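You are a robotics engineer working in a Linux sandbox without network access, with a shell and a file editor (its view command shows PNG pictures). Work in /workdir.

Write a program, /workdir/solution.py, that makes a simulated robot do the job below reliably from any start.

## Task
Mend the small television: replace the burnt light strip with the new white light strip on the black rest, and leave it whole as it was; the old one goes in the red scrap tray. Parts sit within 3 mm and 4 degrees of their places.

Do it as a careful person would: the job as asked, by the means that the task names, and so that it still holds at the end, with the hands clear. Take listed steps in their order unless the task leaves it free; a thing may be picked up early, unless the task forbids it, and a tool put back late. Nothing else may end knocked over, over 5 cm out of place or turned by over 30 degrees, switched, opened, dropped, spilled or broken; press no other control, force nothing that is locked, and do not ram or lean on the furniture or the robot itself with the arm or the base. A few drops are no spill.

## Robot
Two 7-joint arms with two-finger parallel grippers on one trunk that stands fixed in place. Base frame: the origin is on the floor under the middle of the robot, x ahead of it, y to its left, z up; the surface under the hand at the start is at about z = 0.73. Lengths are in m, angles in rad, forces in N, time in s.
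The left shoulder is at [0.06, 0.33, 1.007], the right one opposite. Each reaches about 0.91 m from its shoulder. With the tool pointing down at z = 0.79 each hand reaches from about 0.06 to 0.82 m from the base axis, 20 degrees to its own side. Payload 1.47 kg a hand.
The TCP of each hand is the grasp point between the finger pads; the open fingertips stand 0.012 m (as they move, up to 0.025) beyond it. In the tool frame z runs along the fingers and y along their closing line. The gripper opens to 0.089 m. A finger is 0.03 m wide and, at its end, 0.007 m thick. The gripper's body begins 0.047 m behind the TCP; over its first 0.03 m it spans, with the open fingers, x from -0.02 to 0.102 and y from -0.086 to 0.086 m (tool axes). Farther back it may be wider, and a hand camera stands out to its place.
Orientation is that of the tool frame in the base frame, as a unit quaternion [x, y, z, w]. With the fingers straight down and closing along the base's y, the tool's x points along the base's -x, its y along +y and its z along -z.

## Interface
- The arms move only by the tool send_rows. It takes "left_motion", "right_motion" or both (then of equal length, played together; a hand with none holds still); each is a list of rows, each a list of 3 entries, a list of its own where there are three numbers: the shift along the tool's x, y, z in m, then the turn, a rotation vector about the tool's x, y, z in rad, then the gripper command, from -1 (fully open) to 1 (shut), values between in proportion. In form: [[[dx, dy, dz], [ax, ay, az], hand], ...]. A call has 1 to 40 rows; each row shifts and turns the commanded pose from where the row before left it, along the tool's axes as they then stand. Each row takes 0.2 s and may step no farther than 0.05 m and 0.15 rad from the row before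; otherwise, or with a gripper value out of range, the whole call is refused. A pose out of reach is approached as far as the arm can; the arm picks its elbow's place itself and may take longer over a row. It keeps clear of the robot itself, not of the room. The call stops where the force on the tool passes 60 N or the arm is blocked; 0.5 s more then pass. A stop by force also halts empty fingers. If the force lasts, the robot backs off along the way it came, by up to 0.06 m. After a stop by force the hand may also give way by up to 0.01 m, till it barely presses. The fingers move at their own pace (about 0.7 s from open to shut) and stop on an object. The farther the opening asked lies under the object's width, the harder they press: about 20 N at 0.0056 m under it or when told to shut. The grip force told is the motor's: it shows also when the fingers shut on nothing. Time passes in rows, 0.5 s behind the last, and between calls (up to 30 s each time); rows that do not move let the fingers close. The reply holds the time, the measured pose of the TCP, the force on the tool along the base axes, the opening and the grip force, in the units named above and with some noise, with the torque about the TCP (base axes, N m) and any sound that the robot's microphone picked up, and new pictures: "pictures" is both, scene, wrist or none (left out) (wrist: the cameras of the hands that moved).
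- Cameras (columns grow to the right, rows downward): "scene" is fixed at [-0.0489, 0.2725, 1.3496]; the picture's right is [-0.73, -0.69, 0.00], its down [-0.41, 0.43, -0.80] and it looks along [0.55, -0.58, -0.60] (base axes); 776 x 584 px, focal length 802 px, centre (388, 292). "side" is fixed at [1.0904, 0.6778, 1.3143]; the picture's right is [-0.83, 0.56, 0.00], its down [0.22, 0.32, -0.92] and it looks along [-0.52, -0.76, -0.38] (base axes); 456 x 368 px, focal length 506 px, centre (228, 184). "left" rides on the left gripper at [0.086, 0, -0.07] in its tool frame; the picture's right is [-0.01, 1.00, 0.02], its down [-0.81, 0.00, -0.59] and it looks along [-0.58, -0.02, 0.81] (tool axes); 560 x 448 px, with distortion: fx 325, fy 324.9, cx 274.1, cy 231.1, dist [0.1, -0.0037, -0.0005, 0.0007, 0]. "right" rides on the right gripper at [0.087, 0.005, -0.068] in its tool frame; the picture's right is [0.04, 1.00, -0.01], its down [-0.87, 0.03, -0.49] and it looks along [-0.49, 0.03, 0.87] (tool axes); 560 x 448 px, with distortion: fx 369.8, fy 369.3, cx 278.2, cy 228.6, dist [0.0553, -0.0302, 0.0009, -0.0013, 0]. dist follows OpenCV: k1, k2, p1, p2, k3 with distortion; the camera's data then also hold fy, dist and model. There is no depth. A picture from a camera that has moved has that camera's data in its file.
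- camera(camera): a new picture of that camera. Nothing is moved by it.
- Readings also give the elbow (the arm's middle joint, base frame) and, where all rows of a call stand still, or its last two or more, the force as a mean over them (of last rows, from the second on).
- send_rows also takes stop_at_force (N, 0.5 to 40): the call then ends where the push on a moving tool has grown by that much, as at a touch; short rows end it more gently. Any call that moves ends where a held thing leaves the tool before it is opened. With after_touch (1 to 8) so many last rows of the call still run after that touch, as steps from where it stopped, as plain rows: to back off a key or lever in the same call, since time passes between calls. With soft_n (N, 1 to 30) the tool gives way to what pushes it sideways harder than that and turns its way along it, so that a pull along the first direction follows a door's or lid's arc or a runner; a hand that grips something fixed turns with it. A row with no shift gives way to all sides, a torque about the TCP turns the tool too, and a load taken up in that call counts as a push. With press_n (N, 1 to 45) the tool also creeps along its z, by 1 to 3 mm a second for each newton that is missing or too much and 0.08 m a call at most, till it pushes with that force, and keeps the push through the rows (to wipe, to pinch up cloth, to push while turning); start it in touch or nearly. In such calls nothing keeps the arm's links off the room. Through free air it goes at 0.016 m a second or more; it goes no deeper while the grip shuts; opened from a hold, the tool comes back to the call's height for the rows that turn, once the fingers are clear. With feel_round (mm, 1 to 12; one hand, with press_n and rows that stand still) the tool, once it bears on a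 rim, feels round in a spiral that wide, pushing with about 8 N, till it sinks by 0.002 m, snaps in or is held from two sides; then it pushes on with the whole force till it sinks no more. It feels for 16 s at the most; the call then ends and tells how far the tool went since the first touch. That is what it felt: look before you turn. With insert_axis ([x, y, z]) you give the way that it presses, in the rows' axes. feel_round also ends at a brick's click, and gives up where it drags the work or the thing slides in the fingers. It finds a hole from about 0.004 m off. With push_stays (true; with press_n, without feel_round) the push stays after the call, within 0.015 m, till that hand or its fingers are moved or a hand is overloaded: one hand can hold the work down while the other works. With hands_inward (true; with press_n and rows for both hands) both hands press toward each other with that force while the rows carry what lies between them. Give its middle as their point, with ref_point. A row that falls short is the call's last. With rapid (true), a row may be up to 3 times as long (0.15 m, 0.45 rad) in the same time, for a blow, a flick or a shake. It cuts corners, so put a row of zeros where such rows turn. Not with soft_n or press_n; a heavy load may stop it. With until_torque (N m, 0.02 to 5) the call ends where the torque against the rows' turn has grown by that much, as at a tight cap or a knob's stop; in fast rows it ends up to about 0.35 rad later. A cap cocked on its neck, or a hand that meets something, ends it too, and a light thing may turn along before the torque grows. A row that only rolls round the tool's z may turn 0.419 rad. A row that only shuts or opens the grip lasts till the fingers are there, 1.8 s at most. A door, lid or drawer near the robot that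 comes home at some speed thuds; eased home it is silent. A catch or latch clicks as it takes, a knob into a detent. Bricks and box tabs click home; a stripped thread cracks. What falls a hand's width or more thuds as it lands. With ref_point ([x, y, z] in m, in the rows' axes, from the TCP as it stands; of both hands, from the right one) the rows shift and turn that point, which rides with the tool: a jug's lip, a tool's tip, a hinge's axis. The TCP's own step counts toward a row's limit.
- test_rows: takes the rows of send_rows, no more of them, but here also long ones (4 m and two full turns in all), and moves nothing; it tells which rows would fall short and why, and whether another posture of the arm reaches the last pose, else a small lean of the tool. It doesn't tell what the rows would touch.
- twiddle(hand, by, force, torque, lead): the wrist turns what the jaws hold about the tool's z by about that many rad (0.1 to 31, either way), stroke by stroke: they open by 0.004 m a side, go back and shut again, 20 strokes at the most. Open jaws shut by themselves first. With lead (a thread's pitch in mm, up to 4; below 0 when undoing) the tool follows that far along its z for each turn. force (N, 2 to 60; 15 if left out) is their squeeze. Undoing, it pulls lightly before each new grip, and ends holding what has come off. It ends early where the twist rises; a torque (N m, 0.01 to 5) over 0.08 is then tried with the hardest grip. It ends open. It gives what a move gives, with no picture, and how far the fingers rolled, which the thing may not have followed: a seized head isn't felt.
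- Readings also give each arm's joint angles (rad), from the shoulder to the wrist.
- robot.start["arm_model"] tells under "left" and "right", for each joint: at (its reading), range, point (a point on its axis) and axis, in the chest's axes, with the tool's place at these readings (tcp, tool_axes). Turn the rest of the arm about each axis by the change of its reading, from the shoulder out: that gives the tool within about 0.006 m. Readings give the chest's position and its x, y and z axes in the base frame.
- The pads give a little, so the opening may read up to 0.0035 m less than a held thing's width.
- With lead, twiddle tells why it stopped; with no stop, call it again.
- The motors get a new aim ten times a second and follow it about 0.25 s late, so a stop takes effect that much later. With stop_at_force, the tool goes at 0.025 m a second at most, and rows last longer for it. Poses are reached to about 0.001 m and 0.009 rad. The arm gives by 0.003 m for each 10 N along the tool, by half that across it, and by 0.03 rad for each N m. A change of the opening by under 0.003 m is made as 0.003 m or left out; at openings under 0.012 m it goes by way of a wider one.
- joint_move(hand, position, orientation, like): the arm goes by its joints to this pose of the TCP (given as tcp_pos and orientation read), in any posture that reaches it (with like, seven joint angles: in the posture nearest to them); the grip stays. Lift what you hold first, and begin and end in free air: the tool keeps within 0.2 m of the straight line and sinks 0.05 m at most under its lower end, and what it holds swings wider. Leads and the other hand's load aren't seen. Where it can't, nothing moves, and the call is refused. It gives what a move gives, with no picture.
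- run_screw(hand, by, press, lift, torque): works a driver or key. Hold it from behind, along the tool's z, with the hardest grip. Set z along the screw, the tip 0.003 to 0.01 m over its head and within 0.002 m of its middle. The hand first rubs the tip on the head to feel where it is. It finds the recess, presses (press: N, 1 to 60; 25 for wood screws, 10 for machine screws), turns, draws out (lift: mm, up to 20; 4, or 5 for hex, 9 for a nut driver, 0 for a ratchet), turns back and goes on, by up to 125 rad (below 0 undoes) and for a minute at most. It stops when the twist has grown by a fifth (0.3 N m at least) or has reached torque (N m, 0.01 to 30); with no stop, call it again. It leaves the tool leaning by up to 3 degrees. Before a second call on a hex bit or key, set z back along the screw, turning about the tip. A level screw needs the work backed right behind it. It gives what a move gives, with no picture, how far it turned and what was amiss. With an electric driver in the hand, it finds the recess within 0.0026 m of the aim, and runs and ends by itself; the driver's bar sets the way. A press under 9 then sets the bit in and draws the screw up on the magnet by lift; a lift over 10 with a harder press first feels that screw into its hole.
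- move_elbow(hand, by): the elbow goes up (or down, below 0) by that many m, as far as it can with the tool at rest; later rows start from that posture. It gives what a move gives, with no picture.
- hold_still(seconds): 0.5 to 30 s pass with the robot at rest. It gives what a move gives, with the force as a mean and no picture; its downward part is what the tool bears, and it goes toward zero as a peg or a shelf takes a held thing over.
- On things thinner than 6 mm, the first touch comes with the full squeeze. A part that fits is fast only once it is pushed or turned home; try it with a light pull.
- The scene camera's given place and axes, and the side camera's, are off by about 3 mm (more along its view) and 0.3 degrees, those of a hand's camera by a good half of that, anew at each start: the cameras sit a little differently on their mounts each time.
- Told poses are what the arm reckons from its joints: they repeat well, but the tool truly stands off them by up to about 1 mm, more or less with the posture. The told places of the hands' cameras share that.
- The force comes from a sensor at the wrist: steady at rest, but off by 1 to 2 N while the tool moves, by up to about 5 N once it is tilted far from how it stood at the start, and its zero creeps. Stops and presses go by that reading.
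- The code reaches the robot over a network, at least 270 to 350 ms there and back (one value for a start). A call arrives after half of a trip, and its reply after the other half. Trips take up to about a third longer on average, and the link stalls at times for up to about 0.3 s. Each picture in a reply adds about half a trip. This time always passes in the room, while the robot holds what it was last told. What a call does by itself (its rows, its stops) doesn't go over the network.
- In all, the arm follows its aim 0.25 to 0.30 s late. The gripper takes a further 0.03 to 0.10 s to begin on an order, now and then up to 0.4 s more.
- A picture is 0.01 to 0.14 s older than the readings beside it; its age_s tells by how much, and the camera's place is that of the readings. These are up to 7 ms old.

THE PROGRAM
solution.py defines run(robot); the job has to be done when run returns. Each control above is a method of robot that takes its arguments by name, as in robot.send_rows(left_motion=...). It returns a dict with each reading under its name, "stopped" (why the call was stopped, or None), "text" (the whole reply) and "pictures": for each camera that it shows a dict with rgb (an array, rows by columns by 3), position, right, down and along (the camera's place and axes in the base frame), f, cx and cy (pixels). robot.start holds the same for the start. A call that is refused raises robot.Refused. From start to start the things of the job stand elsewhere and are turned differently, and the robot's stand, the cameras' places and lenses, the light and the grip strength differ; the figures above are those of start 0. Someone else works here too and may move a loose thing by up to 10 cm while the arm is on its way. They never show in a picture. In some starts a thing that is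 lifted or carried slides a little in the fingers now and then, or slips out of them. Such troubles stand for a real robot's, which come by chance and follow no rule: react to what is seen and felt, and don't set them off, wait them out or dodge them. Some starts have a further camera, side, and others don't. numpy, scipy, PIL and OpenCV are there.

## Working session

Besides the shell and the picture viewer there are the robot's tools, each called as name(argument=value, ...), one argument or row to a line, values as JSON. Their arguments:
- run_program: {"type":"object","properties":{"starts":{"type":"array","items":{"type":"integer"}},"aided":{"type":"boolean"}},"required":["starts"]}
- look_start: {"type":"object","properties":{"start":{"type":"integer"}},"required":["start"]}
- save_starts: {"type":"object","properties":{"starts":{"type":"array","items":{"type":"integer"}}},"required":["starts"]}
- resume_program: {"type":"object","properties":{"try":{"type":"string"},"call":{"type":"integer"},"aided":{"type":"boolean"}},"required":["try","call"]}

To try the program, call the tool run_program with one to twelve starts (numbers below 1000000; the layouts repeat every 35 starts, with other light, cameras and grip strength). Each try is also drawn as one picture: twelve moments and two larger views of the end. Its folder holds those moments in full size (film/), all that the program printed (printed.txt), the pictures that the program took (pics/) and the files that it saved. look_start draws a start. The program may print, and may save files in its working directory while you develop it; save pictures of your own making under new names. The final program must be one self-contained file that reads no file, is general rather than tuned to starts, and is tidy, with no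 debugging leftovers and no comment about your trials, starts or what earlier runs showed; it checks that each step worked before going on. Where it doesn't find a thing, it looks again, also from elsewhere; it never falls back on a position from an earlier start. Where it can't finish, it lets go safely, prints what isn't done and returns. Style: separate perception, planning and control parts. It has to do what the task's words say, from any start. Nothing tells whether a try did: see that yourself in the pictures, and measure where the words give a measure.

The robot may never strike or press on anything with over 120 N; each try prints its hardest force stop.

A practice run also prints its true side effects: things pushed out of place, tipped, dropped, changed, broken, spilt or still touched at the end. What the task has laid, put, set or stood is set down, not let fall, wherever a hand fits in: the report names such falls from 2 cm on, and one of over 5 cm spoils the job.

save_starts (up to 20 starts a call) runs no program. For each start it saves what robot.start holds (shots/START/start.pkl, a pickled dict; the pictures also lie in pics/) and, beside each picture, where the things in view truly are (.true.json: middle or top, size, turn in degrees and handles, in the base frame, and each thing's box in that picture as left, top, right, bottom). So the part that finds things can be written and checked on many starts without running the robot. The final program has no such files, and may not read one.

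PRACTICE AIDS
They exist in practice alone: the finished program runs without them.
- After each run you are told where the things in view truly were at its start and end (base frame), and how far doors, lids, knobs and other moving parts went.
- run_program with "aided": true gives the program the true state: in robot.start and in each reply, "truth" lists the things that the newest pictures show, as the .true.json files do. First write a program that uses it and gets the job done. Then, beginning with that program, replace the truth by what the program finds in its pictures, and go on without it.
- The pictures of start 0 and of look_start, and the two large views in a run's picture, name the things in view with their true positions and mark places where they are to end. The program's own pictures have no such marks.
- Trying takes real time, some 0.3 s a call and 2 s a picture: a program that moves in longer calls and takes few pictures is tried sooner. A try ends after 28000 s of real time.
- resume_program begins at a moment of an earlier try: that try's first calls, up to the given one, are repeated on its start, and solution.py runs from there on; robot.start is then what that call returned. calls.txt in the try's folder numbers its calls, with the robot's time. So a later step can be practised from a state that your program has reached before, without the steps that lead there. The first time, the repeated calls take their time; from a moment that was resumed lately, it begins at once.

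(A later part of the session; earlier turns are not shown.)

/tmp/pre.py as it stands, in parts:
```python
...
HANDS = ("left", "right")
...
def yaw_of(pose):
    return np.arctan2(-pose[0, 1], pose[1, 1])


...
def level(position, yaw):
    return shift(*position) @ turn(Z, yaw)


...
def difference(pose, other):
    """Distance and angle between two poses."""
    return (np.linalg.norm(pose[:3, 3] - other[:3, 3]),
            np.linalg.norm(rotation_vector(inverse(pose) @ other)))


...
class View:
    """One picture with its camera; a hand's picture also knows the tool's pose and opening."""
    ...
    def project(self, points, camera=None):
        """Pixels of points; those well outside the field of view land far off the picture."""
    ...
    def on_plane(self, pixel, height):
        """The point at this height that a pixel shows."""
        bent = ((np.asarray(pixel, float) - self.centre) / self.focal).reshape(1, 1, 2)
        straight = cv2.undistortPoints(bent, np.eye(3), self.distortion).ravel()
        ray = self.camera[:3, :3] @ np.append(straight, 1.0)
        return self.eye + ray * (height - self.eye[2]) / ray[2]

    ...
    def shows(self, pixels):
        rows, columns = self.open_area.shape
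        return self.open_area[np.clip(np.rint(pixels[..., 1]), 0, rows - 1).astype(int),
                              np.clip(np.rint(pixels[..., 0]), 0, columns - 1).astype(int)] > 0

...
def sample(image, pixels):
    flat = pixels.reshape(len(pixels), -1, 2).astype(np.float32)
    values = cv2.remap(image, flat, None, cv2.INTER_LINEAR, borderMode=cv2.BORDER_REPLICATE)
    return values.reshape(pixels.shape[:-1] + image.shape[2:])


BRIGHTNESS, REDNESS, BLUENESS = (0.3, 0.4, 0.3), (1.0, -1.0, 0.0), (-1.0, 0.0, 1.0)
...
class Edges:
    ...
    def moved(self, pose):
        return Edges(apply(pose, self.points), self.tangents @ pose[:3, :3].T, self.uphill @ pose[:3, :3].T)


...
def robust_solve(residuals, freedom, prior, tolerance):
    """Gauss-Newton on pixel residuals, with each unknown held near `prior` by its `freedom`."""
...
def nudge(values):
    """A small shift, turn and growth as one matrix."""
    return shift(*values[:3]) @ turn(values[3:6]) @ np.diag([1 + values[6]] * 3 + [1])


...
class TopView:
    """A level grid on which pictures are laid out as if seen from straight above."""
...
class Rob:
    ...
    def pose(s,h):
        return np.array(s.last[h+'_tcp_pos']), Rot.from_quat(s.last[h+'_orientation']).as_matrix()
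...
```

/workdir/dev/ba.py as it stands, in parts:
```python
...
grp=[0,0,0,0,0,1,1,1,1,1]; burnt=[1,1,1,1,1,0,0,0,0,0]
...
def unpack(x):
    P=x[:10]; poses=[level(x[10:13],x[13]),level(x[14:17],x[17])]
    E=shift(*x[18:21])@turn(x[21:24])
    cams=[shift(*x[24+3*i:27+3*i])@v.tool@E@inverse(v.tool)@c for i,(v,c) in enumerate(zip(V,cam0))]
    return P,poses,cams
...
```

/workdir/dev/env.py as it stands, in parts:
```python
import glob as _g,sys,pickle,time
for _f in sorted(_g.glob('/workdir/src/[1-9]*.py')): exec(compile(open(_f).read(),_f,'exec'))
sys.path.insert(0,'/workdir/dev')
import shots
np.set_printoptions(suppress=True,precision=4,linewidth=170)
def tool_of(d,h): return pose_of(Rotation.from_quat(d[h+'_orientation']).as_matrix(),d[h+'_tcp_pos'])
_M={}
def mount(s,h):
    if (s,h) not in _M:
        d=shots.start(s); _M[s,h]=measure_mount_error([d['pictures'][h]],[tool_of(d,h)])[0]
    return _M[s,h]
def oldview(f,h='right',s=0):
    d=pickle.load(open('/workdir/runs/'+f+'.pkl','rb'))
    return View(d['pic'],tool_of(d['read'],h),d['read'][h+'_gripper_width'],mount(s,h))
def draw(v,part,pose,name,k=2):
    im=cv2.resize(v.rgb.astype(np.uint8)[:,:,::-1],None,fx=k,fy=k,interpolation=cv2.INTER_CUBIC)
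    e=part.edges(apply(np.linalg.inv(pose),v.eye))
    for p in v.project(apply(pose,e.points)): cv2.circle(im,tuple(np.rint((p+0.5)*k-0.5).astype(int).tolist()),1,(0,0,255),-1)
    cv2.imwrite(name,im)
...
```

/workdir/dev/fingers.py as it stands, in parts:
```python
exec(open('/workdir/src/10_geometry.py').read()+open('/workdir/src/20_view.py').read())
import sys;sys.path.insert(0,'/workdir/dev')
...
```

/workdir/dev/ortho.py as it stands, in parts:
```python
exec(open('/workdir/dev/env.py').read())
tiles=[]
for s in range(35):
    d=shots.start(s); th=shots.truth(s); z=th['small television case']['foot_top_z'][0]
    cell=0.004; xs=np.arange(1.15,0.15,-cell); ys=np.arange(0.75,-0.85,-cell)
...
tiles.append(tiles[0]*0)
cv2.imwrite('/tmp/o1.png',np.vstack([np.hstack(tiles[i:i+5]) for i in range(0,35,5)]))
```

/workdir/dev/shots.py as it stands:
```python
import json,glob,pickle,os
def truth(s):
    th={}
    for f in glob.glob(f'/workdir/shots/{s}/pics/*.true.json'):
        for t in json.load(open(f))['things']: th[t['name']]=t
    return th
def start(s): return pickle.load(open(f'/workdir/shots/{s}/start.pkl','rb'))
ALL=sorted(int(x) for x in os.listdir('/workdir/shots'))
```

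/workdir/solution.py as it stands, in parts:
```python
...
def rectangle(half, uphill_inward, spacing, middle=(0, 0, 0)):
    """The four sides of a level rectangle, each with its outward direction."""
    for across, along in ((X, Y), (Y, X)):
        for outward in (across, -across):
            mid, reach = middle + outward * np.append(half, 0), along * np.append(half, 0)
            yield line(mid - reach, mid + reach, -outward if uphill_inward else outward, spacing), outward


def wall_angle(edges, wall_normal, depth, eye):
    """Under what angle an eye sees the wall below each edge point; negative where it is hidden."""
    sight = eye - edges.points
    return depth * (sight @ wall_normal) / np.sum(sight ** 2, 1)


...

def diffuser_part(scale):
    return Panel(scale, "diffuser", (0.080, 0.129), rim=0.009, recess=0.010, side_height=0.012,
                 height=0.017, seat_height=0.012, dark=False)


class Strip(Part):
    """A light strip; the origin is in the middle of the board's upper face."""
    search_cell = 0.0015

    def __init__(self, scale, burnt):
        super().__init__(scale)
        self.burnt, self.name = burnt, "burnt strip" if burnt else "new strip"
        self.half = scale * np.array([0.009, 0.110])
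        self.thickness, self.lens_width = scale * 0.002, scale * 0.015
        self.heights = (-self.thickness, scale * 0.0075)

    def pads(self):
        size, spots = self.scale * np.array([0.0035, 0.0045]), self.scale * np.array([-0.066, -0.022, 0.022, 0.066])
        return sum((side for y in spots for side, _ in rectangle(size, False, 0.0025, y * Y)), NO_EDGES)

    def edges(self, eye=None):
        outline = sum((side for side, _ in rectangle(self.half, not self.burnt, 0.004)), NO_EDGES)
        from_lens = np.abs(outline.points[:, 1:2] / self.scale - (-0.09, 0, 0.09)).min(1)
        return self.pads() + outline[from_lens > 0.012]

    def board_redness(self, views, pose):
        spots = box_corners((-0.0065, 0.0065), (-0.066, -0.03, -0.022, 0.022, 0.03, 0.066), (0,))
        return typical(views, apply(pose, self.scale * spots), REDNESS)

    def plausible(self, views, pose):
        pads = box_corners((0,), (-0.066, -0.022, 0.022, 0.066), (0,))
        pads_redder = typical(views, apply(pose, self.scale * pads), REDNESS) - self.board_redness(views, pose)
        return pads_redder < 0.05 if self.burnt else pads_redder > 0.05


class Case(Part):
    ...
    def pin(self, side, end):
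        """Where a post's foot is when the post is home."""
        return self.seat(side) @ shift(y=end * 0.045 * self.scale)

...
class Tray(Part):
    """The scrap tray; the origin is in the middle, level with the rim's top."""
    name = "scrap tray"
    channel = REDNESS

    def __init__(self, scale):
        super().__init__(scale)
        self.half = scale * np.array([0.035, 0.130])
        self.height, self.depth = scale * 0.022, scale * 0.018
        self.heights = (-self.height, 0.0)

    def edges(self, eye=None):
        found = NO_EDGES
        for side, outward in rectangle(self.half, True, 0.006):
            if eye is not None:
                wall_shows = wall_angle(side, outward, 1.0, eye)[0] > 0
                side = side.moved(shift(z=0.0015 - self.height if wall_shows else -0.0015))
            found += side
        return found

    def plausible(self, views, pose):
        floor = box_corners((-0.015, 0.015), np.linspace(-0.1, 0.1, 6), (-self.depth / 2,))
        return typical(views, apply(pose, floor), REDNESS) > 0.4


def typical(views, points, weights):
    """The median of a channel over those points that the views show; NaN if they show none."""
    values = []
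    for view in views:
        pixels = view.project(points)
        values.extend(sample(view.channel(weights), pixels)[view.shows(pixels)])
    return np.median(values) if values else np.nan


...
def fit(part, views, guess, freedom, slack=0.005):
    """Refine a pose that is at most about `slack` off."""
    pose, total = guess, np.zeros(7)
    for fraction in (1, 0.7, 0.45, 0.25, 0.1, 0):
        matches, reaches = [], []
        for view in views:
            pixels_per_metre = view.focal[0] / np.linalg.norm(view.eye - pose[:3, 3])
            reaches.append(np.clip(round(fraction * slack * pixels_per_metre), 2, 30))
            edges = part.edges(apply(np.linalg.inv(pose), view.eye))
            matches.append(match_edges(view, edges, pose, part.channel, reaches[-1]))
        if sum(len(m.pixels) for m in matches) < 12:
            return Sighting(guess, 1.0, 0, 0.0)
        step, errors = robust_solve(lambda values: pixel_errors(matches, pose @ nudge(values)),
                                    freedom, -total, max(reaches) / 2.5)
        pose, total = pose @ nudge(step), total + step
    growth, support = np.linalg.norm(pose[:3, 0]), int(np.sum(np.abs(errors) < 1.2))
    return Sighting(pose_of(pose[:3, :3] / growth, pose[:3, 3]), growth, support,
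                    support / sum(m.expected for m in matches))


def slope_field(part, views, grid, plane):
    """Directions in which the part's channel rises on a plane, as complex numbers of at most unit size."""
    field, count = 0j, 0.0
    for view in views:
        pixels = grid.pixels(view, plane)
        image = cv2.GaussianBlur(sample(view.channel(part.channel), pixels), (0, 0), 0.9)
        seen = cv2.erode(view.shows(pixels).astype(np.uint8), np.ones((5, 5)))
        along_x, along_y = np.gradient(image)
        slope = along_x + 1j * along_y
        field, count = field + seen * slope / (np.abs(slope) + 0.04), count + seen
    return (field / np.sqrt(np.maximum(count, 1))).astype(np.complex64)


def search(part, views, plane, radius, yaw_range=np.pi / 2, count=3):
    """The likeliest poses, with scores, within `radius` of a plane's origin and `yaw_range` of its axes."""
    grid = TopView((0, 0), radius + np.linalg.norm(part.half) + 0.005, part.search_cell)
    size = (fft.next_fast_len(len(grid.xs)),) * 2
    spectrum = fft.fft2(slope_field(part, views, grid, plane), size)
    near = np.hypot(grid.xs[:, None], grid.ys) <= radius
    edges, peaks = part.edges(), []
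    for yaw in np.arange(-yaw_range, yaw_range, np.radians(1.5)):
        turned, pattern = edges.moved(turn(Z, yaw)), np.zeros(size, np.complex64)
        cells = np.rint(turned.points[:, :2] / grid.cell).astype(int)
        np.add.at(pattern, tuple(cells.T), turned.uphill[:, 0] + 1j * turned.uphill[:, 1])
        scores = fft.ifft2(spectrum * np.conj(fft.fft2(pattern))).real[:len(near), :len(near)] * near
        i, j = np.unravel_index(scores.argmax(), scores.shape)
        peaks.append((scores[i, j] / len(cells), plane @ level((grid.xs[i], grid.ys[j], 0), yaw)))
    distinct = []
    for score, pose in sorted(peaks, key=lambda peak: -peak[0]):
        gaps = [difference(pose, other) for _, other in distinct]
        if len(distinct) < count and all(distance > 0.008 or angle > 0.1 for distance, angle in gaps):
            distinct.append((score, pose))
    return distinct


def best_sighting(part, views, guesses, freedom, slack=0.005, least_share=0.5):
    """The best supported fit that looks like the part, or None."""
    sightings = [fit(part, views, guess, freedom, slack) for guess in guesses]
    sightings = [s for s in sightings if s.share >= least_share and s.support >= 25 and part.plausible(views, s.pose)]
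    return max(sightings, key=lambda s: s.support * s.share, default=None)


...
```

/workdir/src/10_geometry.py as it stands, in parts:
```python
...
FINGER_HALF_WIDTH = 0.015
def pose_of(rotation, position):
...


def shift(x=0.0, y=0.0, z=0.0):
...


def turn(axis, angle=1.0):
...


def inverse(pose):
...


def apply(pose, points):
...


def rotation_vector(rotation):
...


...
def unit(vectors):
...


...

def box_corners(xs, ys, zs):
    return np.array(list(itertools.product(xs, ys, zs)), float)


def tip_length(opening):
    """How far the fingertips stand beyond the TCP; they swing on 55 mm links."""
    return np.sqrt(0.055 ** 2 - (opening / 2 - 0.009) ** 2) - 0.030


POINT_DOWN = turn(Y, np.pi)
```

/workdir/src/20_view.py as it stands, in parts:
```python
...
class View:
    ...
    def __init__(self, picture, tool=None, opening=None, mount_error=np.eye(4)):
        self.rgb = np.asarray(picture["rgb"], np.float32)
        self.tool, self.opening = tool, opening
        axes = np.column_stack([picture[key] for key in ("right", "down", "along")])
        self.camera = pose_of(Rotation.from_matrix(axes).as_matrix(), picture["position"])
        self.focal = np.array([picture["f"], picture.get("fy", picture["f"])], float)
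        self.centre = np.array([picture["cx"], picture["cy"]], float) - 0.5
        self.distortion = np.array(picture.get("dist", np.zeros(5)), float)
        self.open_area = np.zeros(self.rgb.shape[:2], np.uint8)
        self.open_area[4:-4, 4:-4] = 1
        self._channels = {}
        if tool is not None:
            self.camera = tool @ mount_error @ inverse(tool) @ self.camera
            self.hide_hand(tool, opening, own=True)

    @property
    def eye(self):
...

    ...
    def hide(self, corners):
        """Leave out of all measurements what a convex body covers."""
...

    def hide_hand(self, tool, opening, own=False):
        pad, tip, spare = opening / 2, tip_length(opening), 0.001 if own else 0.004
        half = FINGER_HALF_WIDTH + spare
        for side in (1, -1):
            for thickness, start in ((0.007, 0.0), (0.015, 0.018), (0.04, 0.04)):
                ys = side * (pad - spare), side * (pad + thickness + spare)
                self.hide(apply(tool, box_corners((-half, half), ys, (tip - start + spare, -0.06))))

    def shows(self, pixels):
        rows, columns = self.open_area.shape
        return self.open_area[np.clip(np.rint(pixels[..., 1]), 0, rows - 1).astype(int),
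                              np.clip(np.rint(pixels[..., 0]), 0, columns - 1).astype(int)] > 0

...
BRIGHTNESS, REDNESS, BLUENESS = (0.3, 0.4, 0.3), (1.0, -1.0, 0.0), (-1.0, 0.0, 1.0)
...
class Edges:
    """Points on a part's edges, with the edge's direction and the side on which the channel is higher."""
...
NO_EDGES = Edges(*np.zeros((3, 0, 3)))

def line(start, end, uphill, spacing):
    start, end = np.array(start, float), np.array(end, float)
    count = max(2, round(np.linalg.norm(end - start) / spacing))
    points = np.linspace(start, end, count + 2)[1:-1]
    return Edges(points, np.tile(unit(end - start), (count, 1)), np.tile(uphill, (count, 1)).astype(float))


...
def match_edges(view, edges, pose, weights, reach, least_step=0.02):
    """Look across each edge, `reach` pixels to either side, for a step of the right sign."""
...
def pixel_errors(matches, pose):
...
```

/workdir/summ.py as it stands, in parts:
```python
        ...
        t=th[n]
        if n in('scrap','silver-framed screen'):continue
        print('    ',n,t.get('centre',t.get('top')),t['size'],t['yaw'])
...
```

View /tmp/m.png

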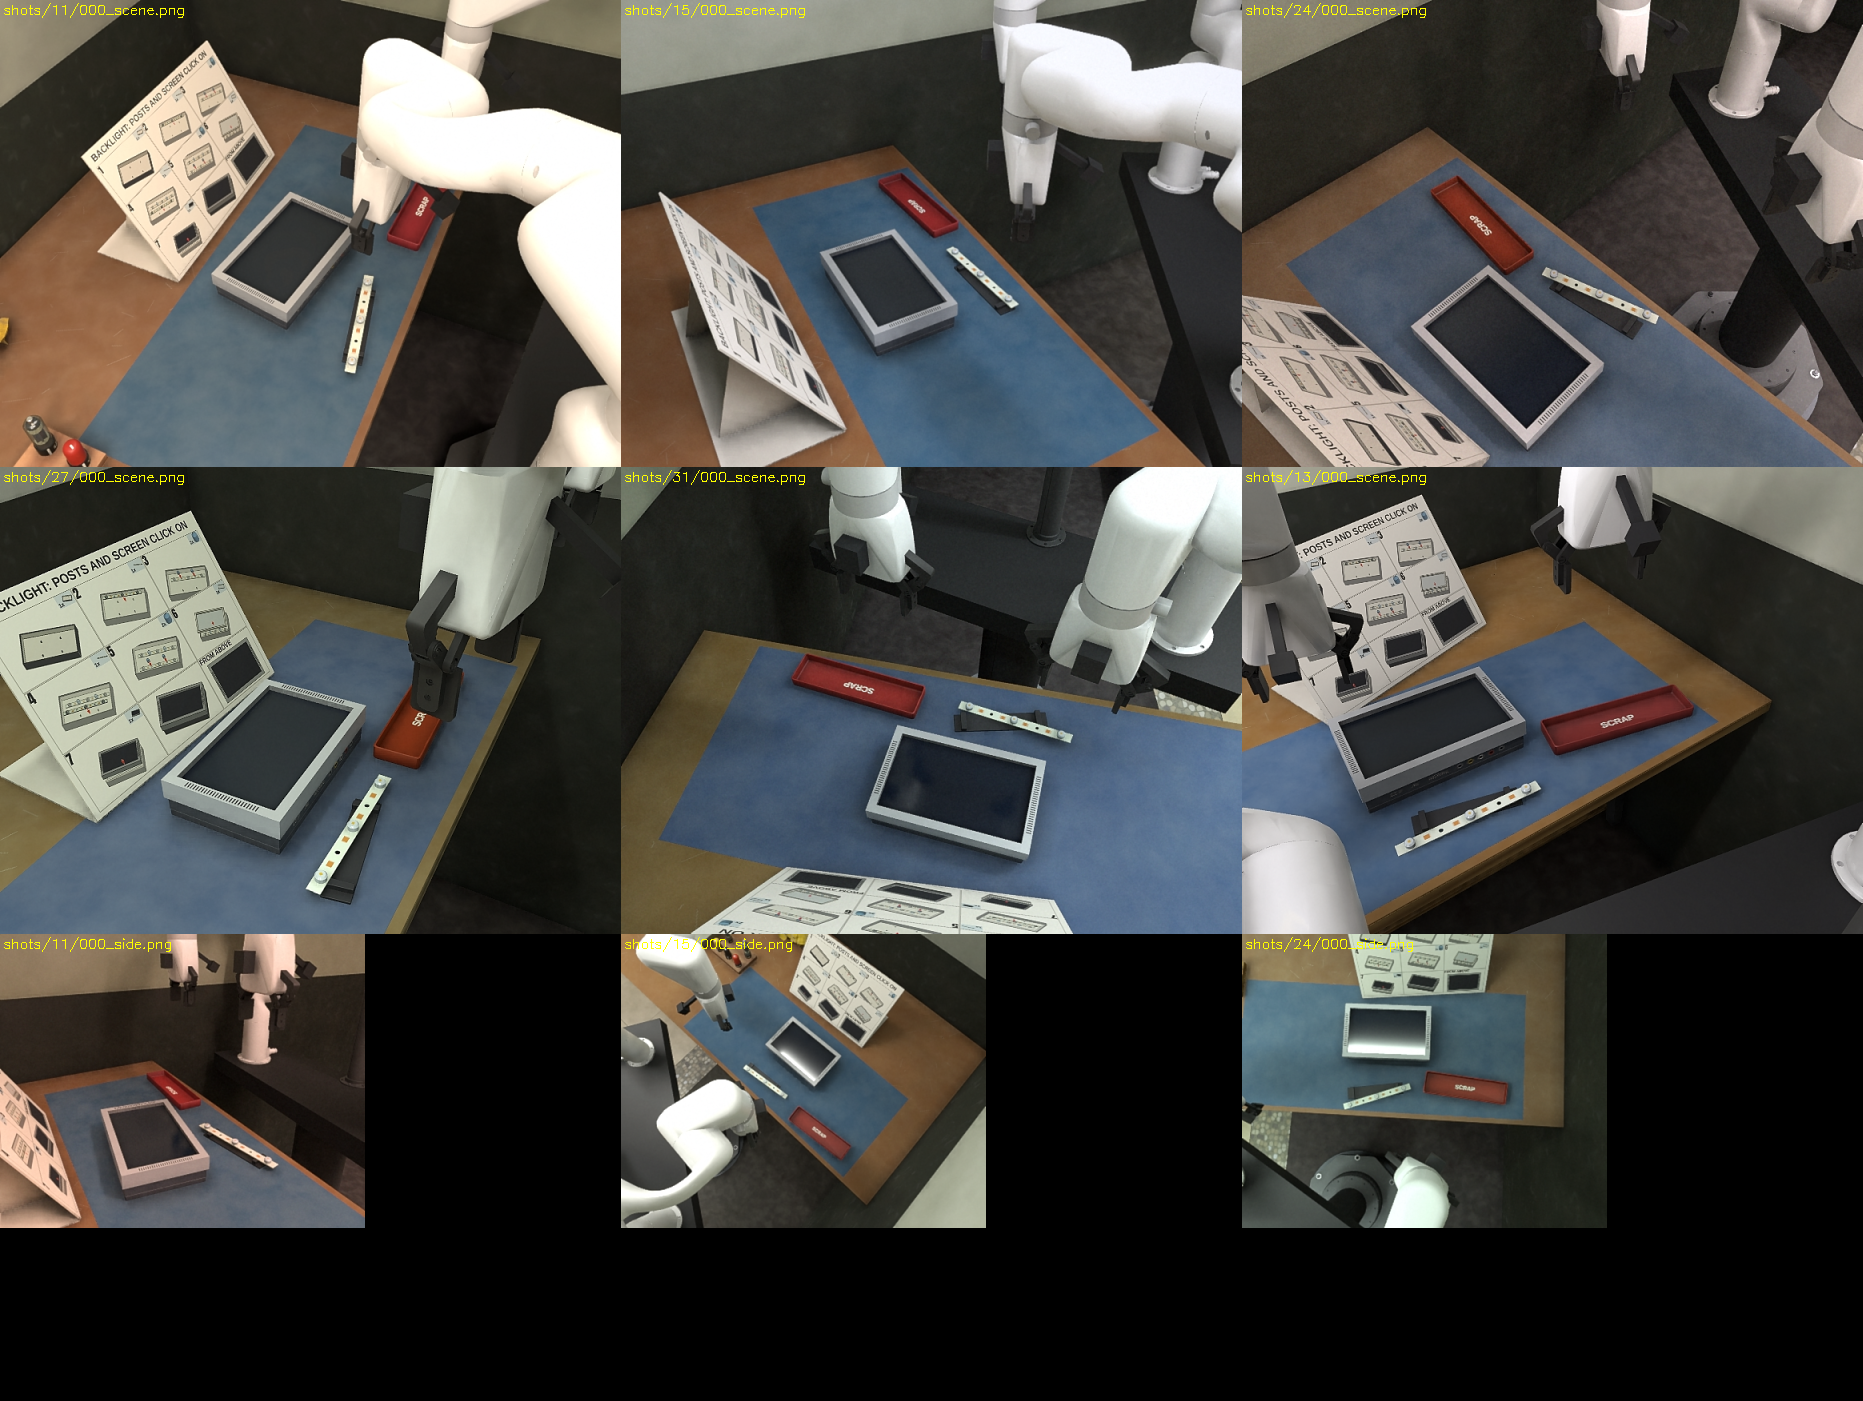

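```bash
cd /workdir
python - <<'E'
s=open('/workdir/src/10_geometry.py').read()
s=s.replace('''POINT_DOWN = turn(Y, np.pi)
''','''def hand_boxes(opening):
    """A hand's shape in the tool frame as (xs, ys, zs) boxes: six for the fingers, then camera and body."""
    pad, tip, half = opening / 2, tip_length(opening), FINGER_HALF_WIDTH
    fingers = [((-half, half), sorted((side * pad, side * (pad + thickness))), zs) for side in (1, -1)
               for thickness, zs in ((0.007, (tip - 0.018, tip)), (0.015, (tip - 0.04, tip - 0.018)),
                                     (0.042, (-0.077, tip - 0.04)))]
    return fingers + [((0.055, 0.115), (-0.028, 0.028), (-0.11, -0.05)), ((0.04, 0.1), (-0.02, 0.02), (-0.17, -0.11)),
                      ((-0.06, 0.04), (-0.065, 0.065), (-0.18, -0.077)), ((-0.02, 0.02), (-0.05, 0.05), (-0.077, -0.047))]


POINT_DOWN = turn(Y, np.pi)
''')
s=s.replace('''def box_corners(''','''def raised(pose, height):
    return shift(z=height) @ pose


def between(pose, other, share):
    turned = pose @ turn(rotation_vector(inverse(pose) @ other), share)
    return pose_of(turned[:3, :3], (1 - share) * pose[:3, 3] + share * other[:3, 3])


def box_corners(''')
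s=s.replace('''def tip_length(''','''def box_surface(box, spacing):
    """Points all over the faces of an (xs, ys, zs) box."""
    points = box_corners(*(np.linspace(low, high, int((high - low) / spacing) + 2) for low, high in box))
    return points[np.isclose(points[:, :, None], np.array(box)).any((1, 2))]


def grown(box, margin):
    return np.array(box) + (-margin, margin)


def tip_length(''')
open('/workdir/src/10_geometry.py','w').write(s)
s=open('/workdir/src/20_view.py').read()
a=s.index('    def hide_hand'); b=s.index('    def shows')
s=s[:a]+s[b:]
s=s.replace('''            self.hide_hand(tool, opening, own=True)
''','''            for box in hand_boxes(opening)[:6]:
                self.hide(apply(tool, box_corners(*grown(box, 0.001))))
''')
s=s.replace('''def line(start, end, uphill, spacing):''','''def circle(middle, radius, count=10):
    """A level circle round a dark spot."""
    angles = np.arange(count) * 2 * np.pi / count
    outward = np.column_stack([np.cos(angles), np.sin(angles), np.zeros(count)])
    return Edges(middle + radius * outward, np.cross(Z, outward), outward)


def line(start, end, uphill, spacing):''')
open('/workdir/src/20_view.py','w').write(s)
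E
cat > dev/t.py <<'E'
exec(open('/workdir/dev/ba.py').read())
P,poses,cams=unpack(x)
# lens dots and post profile
def post_edges(prof,eye):
    ang=np.linspace(0,2*np.pi,36,endpoint=False)
    pts=np.vstack([np.column_stack([r*np.cos(ang),r*np.sin(ang),np.full(36,z)]) for r,z in prof])
    mid=pts.mean(0); s=unit(mid-eye); a=unit(np.cross(s,X)); b=np.cross(s,a)
    rays=pts-eye; flat=np.column_stack([rays@a,rays@b])/(rays@s)[:,None]
    h=pts[cv2.convexHull(flat.astype(np.float32)*1000,returnPoints=False).ravel()]
    n=np.roll(h,1,0); m=(h+n)/2
    return Edges(m,unit(n-h),unit(mid-m))
from scipy.optimize import minimize
def cost(p,show=False):
    prof=[(p[0],0),(p[0],p[1]),(p[2],p[3])]; c=[]
    for i,v in enumerate(V):
        for e in(1,-1):
            T=poses[grp[i]]@shift(0.038*S,e*p[4]*S*1e-3,0)
            m=match_edges(v,post_edges(np.array(prof)*S*1e-3,apply(inverse(T),v.eye)),T,BLUENESS,4,0.05)
            if len(m.pixels): c+=list(pixel_errors([m],T))
    if show: print(len(c),np.percentile(np.abs(c),[50,90]),np.mean(c))
    return np.mean(np.log1p(np.square(c)))
r=minimize(cost,[7,13,1,18.5,45],method='Nelder-Mead',options=dict(maxfev=250)); print(r.x); cost(r.x,True)
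def cost(p,show=False):
    c=[]
    for i,v in enumerate(V):
        T=poses[grp[i]]@shift(0.038*S,0,0)
        e=sum((circle(np.array([0,y*p[2],p[1]])*S*1e-3,p[0]*S*1e-3) for y in(-1,0,1)),NO_EDGES)
        m=match_edges(v,e,T,BRIGHTNESS,3,0.03)
        if len(m.pixels): c+=list(pixel_errors([m],T))
    if show: print(len(c),np.percentile(np.abs(c),[50,90]),np.mean(c))
    return np.mean(np.log1p(np.square(c)))
r=minimize(cost,[2,7.5,90],method='Nelder-Mead',options=dict(maxfev=150,initial_simplex=np.array([2,7.5,90])+np.r_[np.zeros((1,3)),np.eye(3)*.3])); print(r.x); cost(r.x,True)
E
python dev/t.py | tail -4
```

```text
[ 6.9869 12.9575  1.0315 18.358  45.1223]
493 [0.3222 0.9801] -0.03805023297417252
[ 1.9281  7.7423 90.2232]
142 [0.2587 0.5255] 0.004005852879309069
```

```bash
cd /workdir && cat > src/30_parts.py <<'E'

# --- What the parts look like. Sizes are nominal; one measured factor scales them all. ---

def rectangle(half, uphill_inward, spacing, middle=(0, 0, 0)):
    """The four sides of a level rectangle, each with its outward direction."""
    for across, along in ((X, Y), (Y, X)):
        for outward in (across, -across):
            mid, reach = middle + outward * np.append(half, 0), along * np.append(half, 0)
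            yield line(mid - reach, mid + reach, -outward if uphill_inward else outward, spacing), outward


def wall_angle(edges, wall_normal, depth, eye):
    """Under what angle an eye sees the wall below each edge point; negative where it is hidden."""
    sight = eye - edges.points
    return depth * (sight @ wall_normal) / np.sum(sight ** 2, 1)


def typical(views, points, weights):
    """The median of a channel over those points that the views show; NaN if they show none."""
    values = []
    for view in views:
        pixels = view.project(points)
        values.extend(sample(view.channel(weights), pixels)[view.shows(pixels)])
    return np.median(values) if values else np.nan


class Part:
    """A part's long axis is its y; `pose` is where it was last known to be."""
    channel = BRIGHTNESS
    search_cell = 0.0025
    least_support = 40
    pose = None

    def __init__(self, name, scale, half, heights):
        self.name, self.scale = name, scale
        self.half = scale * np.array(half)
        self.bottom, self.top = scale * np.array(heights)

    def edges(self, eye=None):
        """The edges to be seen from `eye`, which is given in the part's frame."""
        raise NotImplementedError

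    def plausible(self, views, pose):
        """Whether the colours at this pose are the part's."""
        return True

    def box(self):
        return (-self.half[0], self.half[0]), (-self.half[1], self.half[1]), (self.bottom, self.top)

    def blocks(self):
        """The boxes that a hand has to stay out of."""
        return [self.box()]

    def corners(self, pose=None, margin=0.0):
        xs, ys, zs = self.box()
        return apply(self.pose if pose is None else pose, box_corners(*grown((xs, ys), margin), zs))


class Hollow(Part):
    """A floor with a rim round it; the origin is in the middle, level with the rim's top."""

    def __init__(self, name, scale, half, height, rim, depth):
        super().__init__(name, scale, half, (-height, 0.0))
        self.rim, self.depth = scale * rim, scale * depth

    def blocks(self):
        (xs, ys, zs), (x, y) = self.box(), self.half - self.rim
        return [(xs, ys, (zs[0], -self.depth)), ((xs[0], -x), ys, zs), ((x, xs[1]), ys, zs),
                (xs, (ys[0], -y), zs), (xs, (y, ys[1]), zs)]


class Panel(Hollow):
    """A sheet in a bright frame; when it is home, its top lies `seat_height` above the case's rim."""

    def __init__(self, name, scale, half, height, rim, depth, side_height, seat_height, dark):
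        super().__init__(name, scale, half, height, rim, depth)
        self.side_height, self.seat_height, self.dark = scale * side_height, scale * seat_height, dark
        self.grip_width = self.rim

    def edges(self, eye=None):
        found = NO_EDGES
        for half, sign, depth in ((self.half, 1, self.side_height), (self.half - self.rim, -1, self.depth)):
            for side, outward in rectangle(half, sign > 0, 0.005):
                if eye is not None:    # a wall seen as a sliver would blur the edge above it
                    angle = wall_angle(side, sign * outward, depth, eye)
                    side = side[(angle < 0.001) | (angle > 0.012)]
                found += side
        return found

    def plausible(self, views, pose):
        ring = sum((side for side, _ in rectangle(self.half - self.rim / 2, True, 0.02)), NO_EDGES).points
        rim, sheet = (typical(views, apply(pose, points), BRIGHTNESS) for points in (ring, 0.55 * ring))
        return np.isnan(rim - sheet) or (rim - sheet > 0.35) == self.dark


def screen_part(scale):
    return Panel("screen", scale, (0.0837, 0.1327), height=0.029, rim=0.0137, depth=0.009,
                 side_height=0.029, seat_height=0.023, dark=True)


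def diffuser_part(scale):
    return Panel("diffuser", scale, (0.080, 0.129), height=0.017, rim=0.009, depth=0.010,
                 side_height=0.012, seat_height=0.012, dark=False)


class Strip(Part):
    """A light strip; the origin is in the middle of the board's upper face."""
    search_cell = 0.0015
    least_support = 22
    PADS = (-0.066, -0.022, 0.022, 0.066)
    LENSES = (-0.09, 0.0, 0.09)

    def __init__(self, scale, burnt):
        super().__init__("burnt strip" if burnt else "new strip", scale, (0.009, 0.110), (-0.002, 0.0077))
        self.burnt, self.grip_width = burnt, scale * 0.015
        self.outline_shows = True    # not so for a white board over the case's white floor

    def pads(self):
        size, spots = self.scale * np.array([0.00355, 0.00448]), self.scale * np.array(self.PADS)
        return sum((side for y in spots for side, _ in rectangle(size, False, 0.0025, y * Y)), NO_EDGES)

    def edges(self, eye=None):
        found, lenses = self.pads(), self.scale * np.array(self.LENSES)
        if not self.burnt:
            found = sum((circle(y * Y + self.top * Z, 0.00195 * self.scale) for y in lenses), found)
        if self.outline_shows:
            outline = sum((side for side, _ in rectangle(self.half, not self.burnt, 0.004)), NO_EDGES)
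            found += outline[np.abs(outline.points[:, 1:2] - lenses).min(1) > 0.012]
        return found

    def board_redness(self, views, pose):
        return typical(views, apply(pose, self.scale * box_corners((-0.0065, 0.0065), self.PADS, (0,))), REDNESS)

    def plausible(self, views, pose):
        pads = typical(views, apply(pose, self.scale * box_corners((0,), self.PADS, (0,))), REDNESS)
        redder = pads - self.board_redness(views, pose)
        return redder < 0.05 if self.burnt else redder > 0.05


class Post(Part):
    """A support post, a cylinder with a pointed top; the origin is in the middle of its foot."""
    channel = BLUENESS
    least_support = 16

    def __init__(self, scale):
        super().__init__("post", scale, (0.007, 0.007), (0.0, 0.0184))
        self.grip_width = scale * 0.014
        rings = ((0.007, 0.0), (0.007, 0.013), (0.001, 0.0184))
        self.skin = scale * np.vstack([circle(height * Z, radius, 36).points for radius, height in rings])

    def edges(self, eye=None):
        middle = self.skin.mean(0)
        sight, *across = np.linalg.svd([middle - eye])[2]
        rays = self.skin - eye
        flat = 1000 * (rays @ np.transpose(across)) / (rays @ sight)[:, None]
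        corners = self.skin[cv2.convexHull(flat.astype(np.float32), returnPoints=False).ravel()]
        following = np.roll(corners, 1, 0)
        points = (corners + following) / 2
        return Edges(points, unit(following - corners), unit(middle - points))


class Case(Hollow):
    """The open case, with a seat for a strip on either side (-1, 1) and a pin at either end of each."""
    search_cell = 0.002

    def __init__(self, scale):
        super().__init__("case", scale, (0.080, 0.129), height=0.038, rim=0.004, depth=0.026)
        self.strip = Strip(scale, burnt=False)
        self.filled_seats = (-1, 1)

    def seat(self, side):
        return shift(side * 0.038 * self.scale, 0, -self.strip.bottom - self.depth)

    def pin(self, side, end):
        """Where a post's foot is when the post is home."""
        return self.seat(side) @ shift(y=end * 0.045 * self.scale)

    def edges(self, eye=None):
        found = sum((self.strip.pads().moved(self.seat(side)) for side in self.filled_seats), NO_EDGES)
        for side, outward in rectangle(self.half - self.rim, True, 0.005):
            if eye is not None and wall_angle(side, -outward, 1.0, eye)[0] > 0:
                side = side.moved(shift(z=-0.002 * self.scale))    # the white lining ends below the rim
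            found += side
        return found

    def plausible(self, views, pose):
        return not self.filled_seats or any(self.strip.plausible(views, pose @ self.seat(side))
                                            for side in self.filled_seats)


class Tray(Hollow):
    channel = REDNESS
    least_support = 25

    def __init__(self, scale):
        super().__init__("scrap tray", scale, (0.035, 0.130), height=0.022, rim=0.003, depth=0.018)

    def edges(self, eye=None):
        found = NO_EDGES
        for side, outward in rectangle(self.half, True, 0.006):
            if eye is not None:
                wall_shows = wall_angle(side, outward, 1.0, eye)[0] > 0
                side = side.moved(shift(z=self.bottom + 0.0015 if wall_shows else -0.0015))
            found += side
        return found

    def plausible(self, views, pose):
        floor = box_corners((-0.02, 0.02), np.linspace(-0.1, 0.1, 6), (-self.depth / 2,))
        return typical(views, apply(pose, floor), REDNESS) > 0.4

E
cat > src/35_finding.py <<'E'

# --- Finding a part: a coarse search over a plane, then a fit of its edges in the pictures. ---

# What a fit may change: shifts along and turns about the part's axes, and its size.
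LEVEL_AT_HEIGHT = np.array([1, 1, 0, 0, 0, 8, 0])
LEVEL = np.array([1, 1, 1, 0, 0, 8, 0])
ANY_POSE = np.array([1, 1, 1, 8, 8, 8, 0])
ANY_HEIGHT = np.array([0, 0, 1, 0, 0, 0, 0])
ANY_SIZE = np.array([0, 0, 0, 0, 0, 0, 8])


@dataclass
class Sighting:
    pose: np.ndarray
    growth: float    # size relative to the model
    support: int     # edge points that the pictures confirm
    share: float     # ... as a share of those in view


def fit(part, views, guess, freedom, slack=0.005):
    """Refine a pose that is at most about `slack` off."""
    pose, total = guess, np.zeros(7)
    for fraction in (1, 0.7, 0.45, 0.25, 0.1, 0):
        matches, reaches = [], []
        for view in views:
            pixels_per_metre = view.focal[0] / np.linalg.norm(view.eye - pose[:3, 3])
            reaches.append(np.clip(round(fraction * slack * pixels_per_metre), 3, 30))
            edges = part.edges(apply(np.linalg.inv(pose), view.eye))
            matches.append(match_edges(view, edges, pose, part.channel, reaches[-1]))
        if sum(len(m.pixels) for m in matches) < 10:
            return Sighting(guess, 1.0, 0, 0.0)
        step, errors = robust_solve(lambda values: pixel_errors(matches, pose @ nudge(values)),
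                                    freedom * slack / 2, -total, max(reaches) / 2.5)
        pose, total = pose @ nudge(step), total + step
    growth, support = np.linalg.norm(pose[:3, 0]), int(np.sum(np.abs(errors) < 1.2))
    return Sighting(pose_of(pose[:3, :3] / growth, pose[:3, 3]), growth, support,
                    support / sum(m.expected for m in matches))


def slope_field(part, views, grid, plane):
    """Directions in which the part's channel rises on a plane, as complex numbers of at most unit size."""
    field, count = 0j, 0.0
    for view in views:
        pixels = grid.pixels(view, plane)
        image = cv2.GaussianBlur(sample(view.channel(part.channel), pixels), (0, 0), 0.9)
        seen = cv2.erode(view.shows(pixels).astype(np.uint8), np.ones((5, 5)))
        along_x, along_y = np.gradient(image)
        slope = along_x + 1j * along_y
        field, count = field + seen * slope / (np.abs(slope) + 0.04), count + seen
    return (field / np.sqrt(np.maximum(count, 1))).astype(np.complex64)


def search(part, views, plane, radius, yaw_range=np.pi / 2, count=3):
    """The likeliest poses, with scores, within `radius` of a plane's origin and `yaw_range` of its axes."""
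    grid = TopView((0, 0), radius + np.linalg.norm(part.half) + 0.005, part.search_cell)
    size = (fft.next_fast_len(len(grid.xs)),) * 2
    spectrum = fft.fft2(slope_field(part, views, grid, plane), size)
    near = np.hypot(grid.xs[:, None], grid.ys) <= radius
    edges, peaks = part.edges(), []
    for yaw in np.arange(-yaw_range, yaw_range, np.radians(1.5)):
        turned, pattern = edges.moved(turn(Z, yaw)), np.zeros(size, np.complex64)
        cells = np.rint(turned.points[:, :2] / grid.cell).astype(int)
        np.add.at(pattern, tuple(cells.T), turned.uphill[:, 0] + 1j * turned.uphill[:, 1])
        scores = fft.ifft2(spectrum * np.conj(fft.fft2(pattern))).real[:len(near), :len(near)] * near
        i, j = np.unravel_index(scores.argmax(), scores.shape)
        peaks.append((scores[i, j] / len(cells), plane @ level((grid.xs[i], grid.ys[j], 0), yaw)))
    distinct = []
    for score, pose in sorted(peaks, key=lambda peak: -peak[0]):
        gaps = [difference(pose, other) for _, other in distinct]
        if len(distinct) < count and all(distance > 0.008 or angle > 0.1 for distance, angle in gaps):
            distinct.append((score, pose))
    return distinct


def best_sighting(part, views, guesses, freedom, slack=0.005, least_share=0.6):
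    """The best supported fit that looks like the part, or None."""
    sightings = [fit(part, views, guess, freedom, slack) for guess in guesses]
    sightings = [s for s in sightings
                 if s.share >= least_share and s.support >= part.least_support and part.plausible(views, s.pose)]
    return max(sightings, key=lambda s: s.support * s.share, default=None)


def spot_screen(view, plane, radius):
    """The screen as it would be if it lay in `plane`, whatever its size; None if the view doesn't show it."""
    peaks = []
    for scale in (0.88, 0.92, 0.96, 1.0, 1.04, 1.08, 1.12):
        part = screen_part(scale)
        part.search_cell = 0.005
        peaks += [(score, pose, part) for score, pose in search(part, [view], plane, radius, count=1)]
    _, guess, part = max(peaks, key=lambda peak: peak[0])
    sighting = best_sighting(part, [view], [guess], LEVEL_AT_HEIGHT + ANY_SIZE, 0.008)
    if sighting:
        sighting.growth *= part.scale
    return sighting


def measure_screen(views, near):
    """The screen's pose and size, from where the lines of sight of two views to its middle meet."""
    sightings = [spot_screen(view, near, 0.15) for view in views]
    if not all(sightings):
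        return None
    rays = [s.pose[:3, 3] - view.eye for s, view in zip(sightings, views)]
    stretch = np.linalg.lstsq(np.column_stack([rays[0], -rays[1]]), views[1].eye - views[0].eye, rcond=None)[0][0]
    scale = sightings[0].growth * stretch
    guess = pose_of(sightings[0].pose[:3, :3], views[0].eye + stretch * rays[0])
    sighting = best_sighting(screen_part(scale), views, [guess], LEVEL + ANY_SIZE)
    if sighting:
        sighting.growth *= scale
    return sighting


def blue_spots(view, case, height):
    """Where, at this height, the blue things inside the case would stand."""
    floor = apply(case.pose, box_corners(*grown(case.box()[:2], -0.006), (-case.depth, -0.008)))
    inside = np.zeros_like(view.open_area)
    cv2.fillConvexPoly(inside, cv2.convexHull(np.rint(view.project(floor)).astype(np.int32)), 1)
    inside = (inside & view.open_area) > 0
    if not inside.any():
        return []
    blueness = cv2.blur(view.channel(BLUENESS), (3, 3))
    blue = inside & (blueness > np.median(blueness[inside]) + 0.2)
    _, _, stats, middles = cv2.connectedComponentsWithStats(blue.astype(np.uint8))
    return [view.on_plane(middle, height) for middle, stat in zip(middles[1:], stats[1:]) if stat[-1] > 80]


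class Bench:
    """What is known of the work place: the table's height, the bare parts of its mat, and the parts."""

    def __init__(self, screen_pose, scale):
        self.screen, self.diffuser, self.case = screen_part(scale), diffuser_part(scale), Case(scale)
        self.old_strip, self.new_strip, self.tray = Strip(scale, True), Strip(scale, False), Tray(scale)
        self.posts = {(side, end): Post(scale) for side in (-1, 1) for end in (-1, 1)}
        self.screen.pose = screen_pose
        self.case.pose = raised(screen_pose, -self.screen.seat_height)
        self.table = self.case.pose[2, 3] + self.case.bottom
        self.grid = TopView(screen_pose[:2, 3], 0.7, 0.005)
        self.bare_mat = np.zeros((len(self.grid.xs), len(self.grid.ys)), bool)

    def placed_parts(self):
        parts = self.screen, self.diffuser, self.case, self.old_strip, self.new_strip, self.tray, *self.posts.values()
        return [part for part in parts if part.pose is not None]

    def on_table(self, part, pose):
        return level((*pose[:2, 3], self.table - part.bottom), yaw_of(pose))

    def map_mat(self, views):
        """Mark where any of the views shows the blue of the mat that lies round the set."""
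        places = np.stack(np.meshgrid(self.grid.xs, self.grid.ys, [0.0], indexing="ij"), -1)[:, :, 0]
        outside = (np.abs(apply(inverse(self.case.pose), places)[..., :2]) - self.case.half).max(-1)
        bare = np.zeros_like(self.bare_mat)
        for view in views:
            pixels = self.grid.pixels(view, shift(z=self.table))
            red, green, blue = np.log(sample(cv2.blur(view.rgb, (3, 3)), pixels) + 6).transpose(2, 0, 1)
            hue, seen = np.stack([blue - red, green - red], -1), view.shows(pixels)
            ring = hue[seen & (outside > 0.02) & (outside < 0.2) & (hue[..., 0] > 0.15)]
            if len(ring) > 200:
                usual = np.median(ring, 0)
                bare |= seen & (np.linalg.norm(hue - usual, axis=-1) < 0.05 + 0.3 * usual[0])
        bare = cv2.morphologyEx(bare.astype(np.uint8), cv2.MORPH_CLOSE, np.ones((2, 2)))
        _, labels, stats, _ = cv2.connectedComponentsWithStats(cv2.morphologyEx(bare, cv2.MORPH_OPEN, np.ones((5, 5))))
        near_set = np.unique(labels[outside < 0.15])
        self.bare_mat = np.isin(labels, near_set[near_set > 0])

E
cat > dev/t.py <<'E'
exec(open('/workdir/dev/env.py').read())
tiles=[]
for s in shots.ALL[:54]:
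    d=shots.start(s); th=shots.truth(s); t=th['silver-framed screen']
    B=Bench(level((*t['centre'][:2],t['foot_top_z'][1]),np.radians(t['yaw']+90)),t['size'][0]/0.2654)
    views=[View(d['pictures'][c],tool_of(d,c),0.0889) if c in HANDS else View(d['pictures'][c]) for c in('scene','left','right')]
    B.map_mat(views)
    im=np.zeros(B.bare_mat.shape+(3,),np.float32)
    for v in views:
        px=B.grid.pixels(v,shift(z=B.table)); ok=v.shows(px); im[ok]=sample(v.rgb,px)[ok]
    im[B.bare_mat]=im[B.bare_mat]*0.5+(0,120,0)
    im=np.ascontiguousarray(im[::-1,::-1,::-1][55:235].astype(np.uint8)); cv2.putText(im,str(s),(3,15),0,0.6,(0,255,255),2); tiles.append(im)
cv2.imwrite('/tmp/o1.png',np.vstack([np.hstack(tiles[i:i+6]) for i in range(0,54,6)]))
E
python dev/t.py
```

```text
(no output)
```

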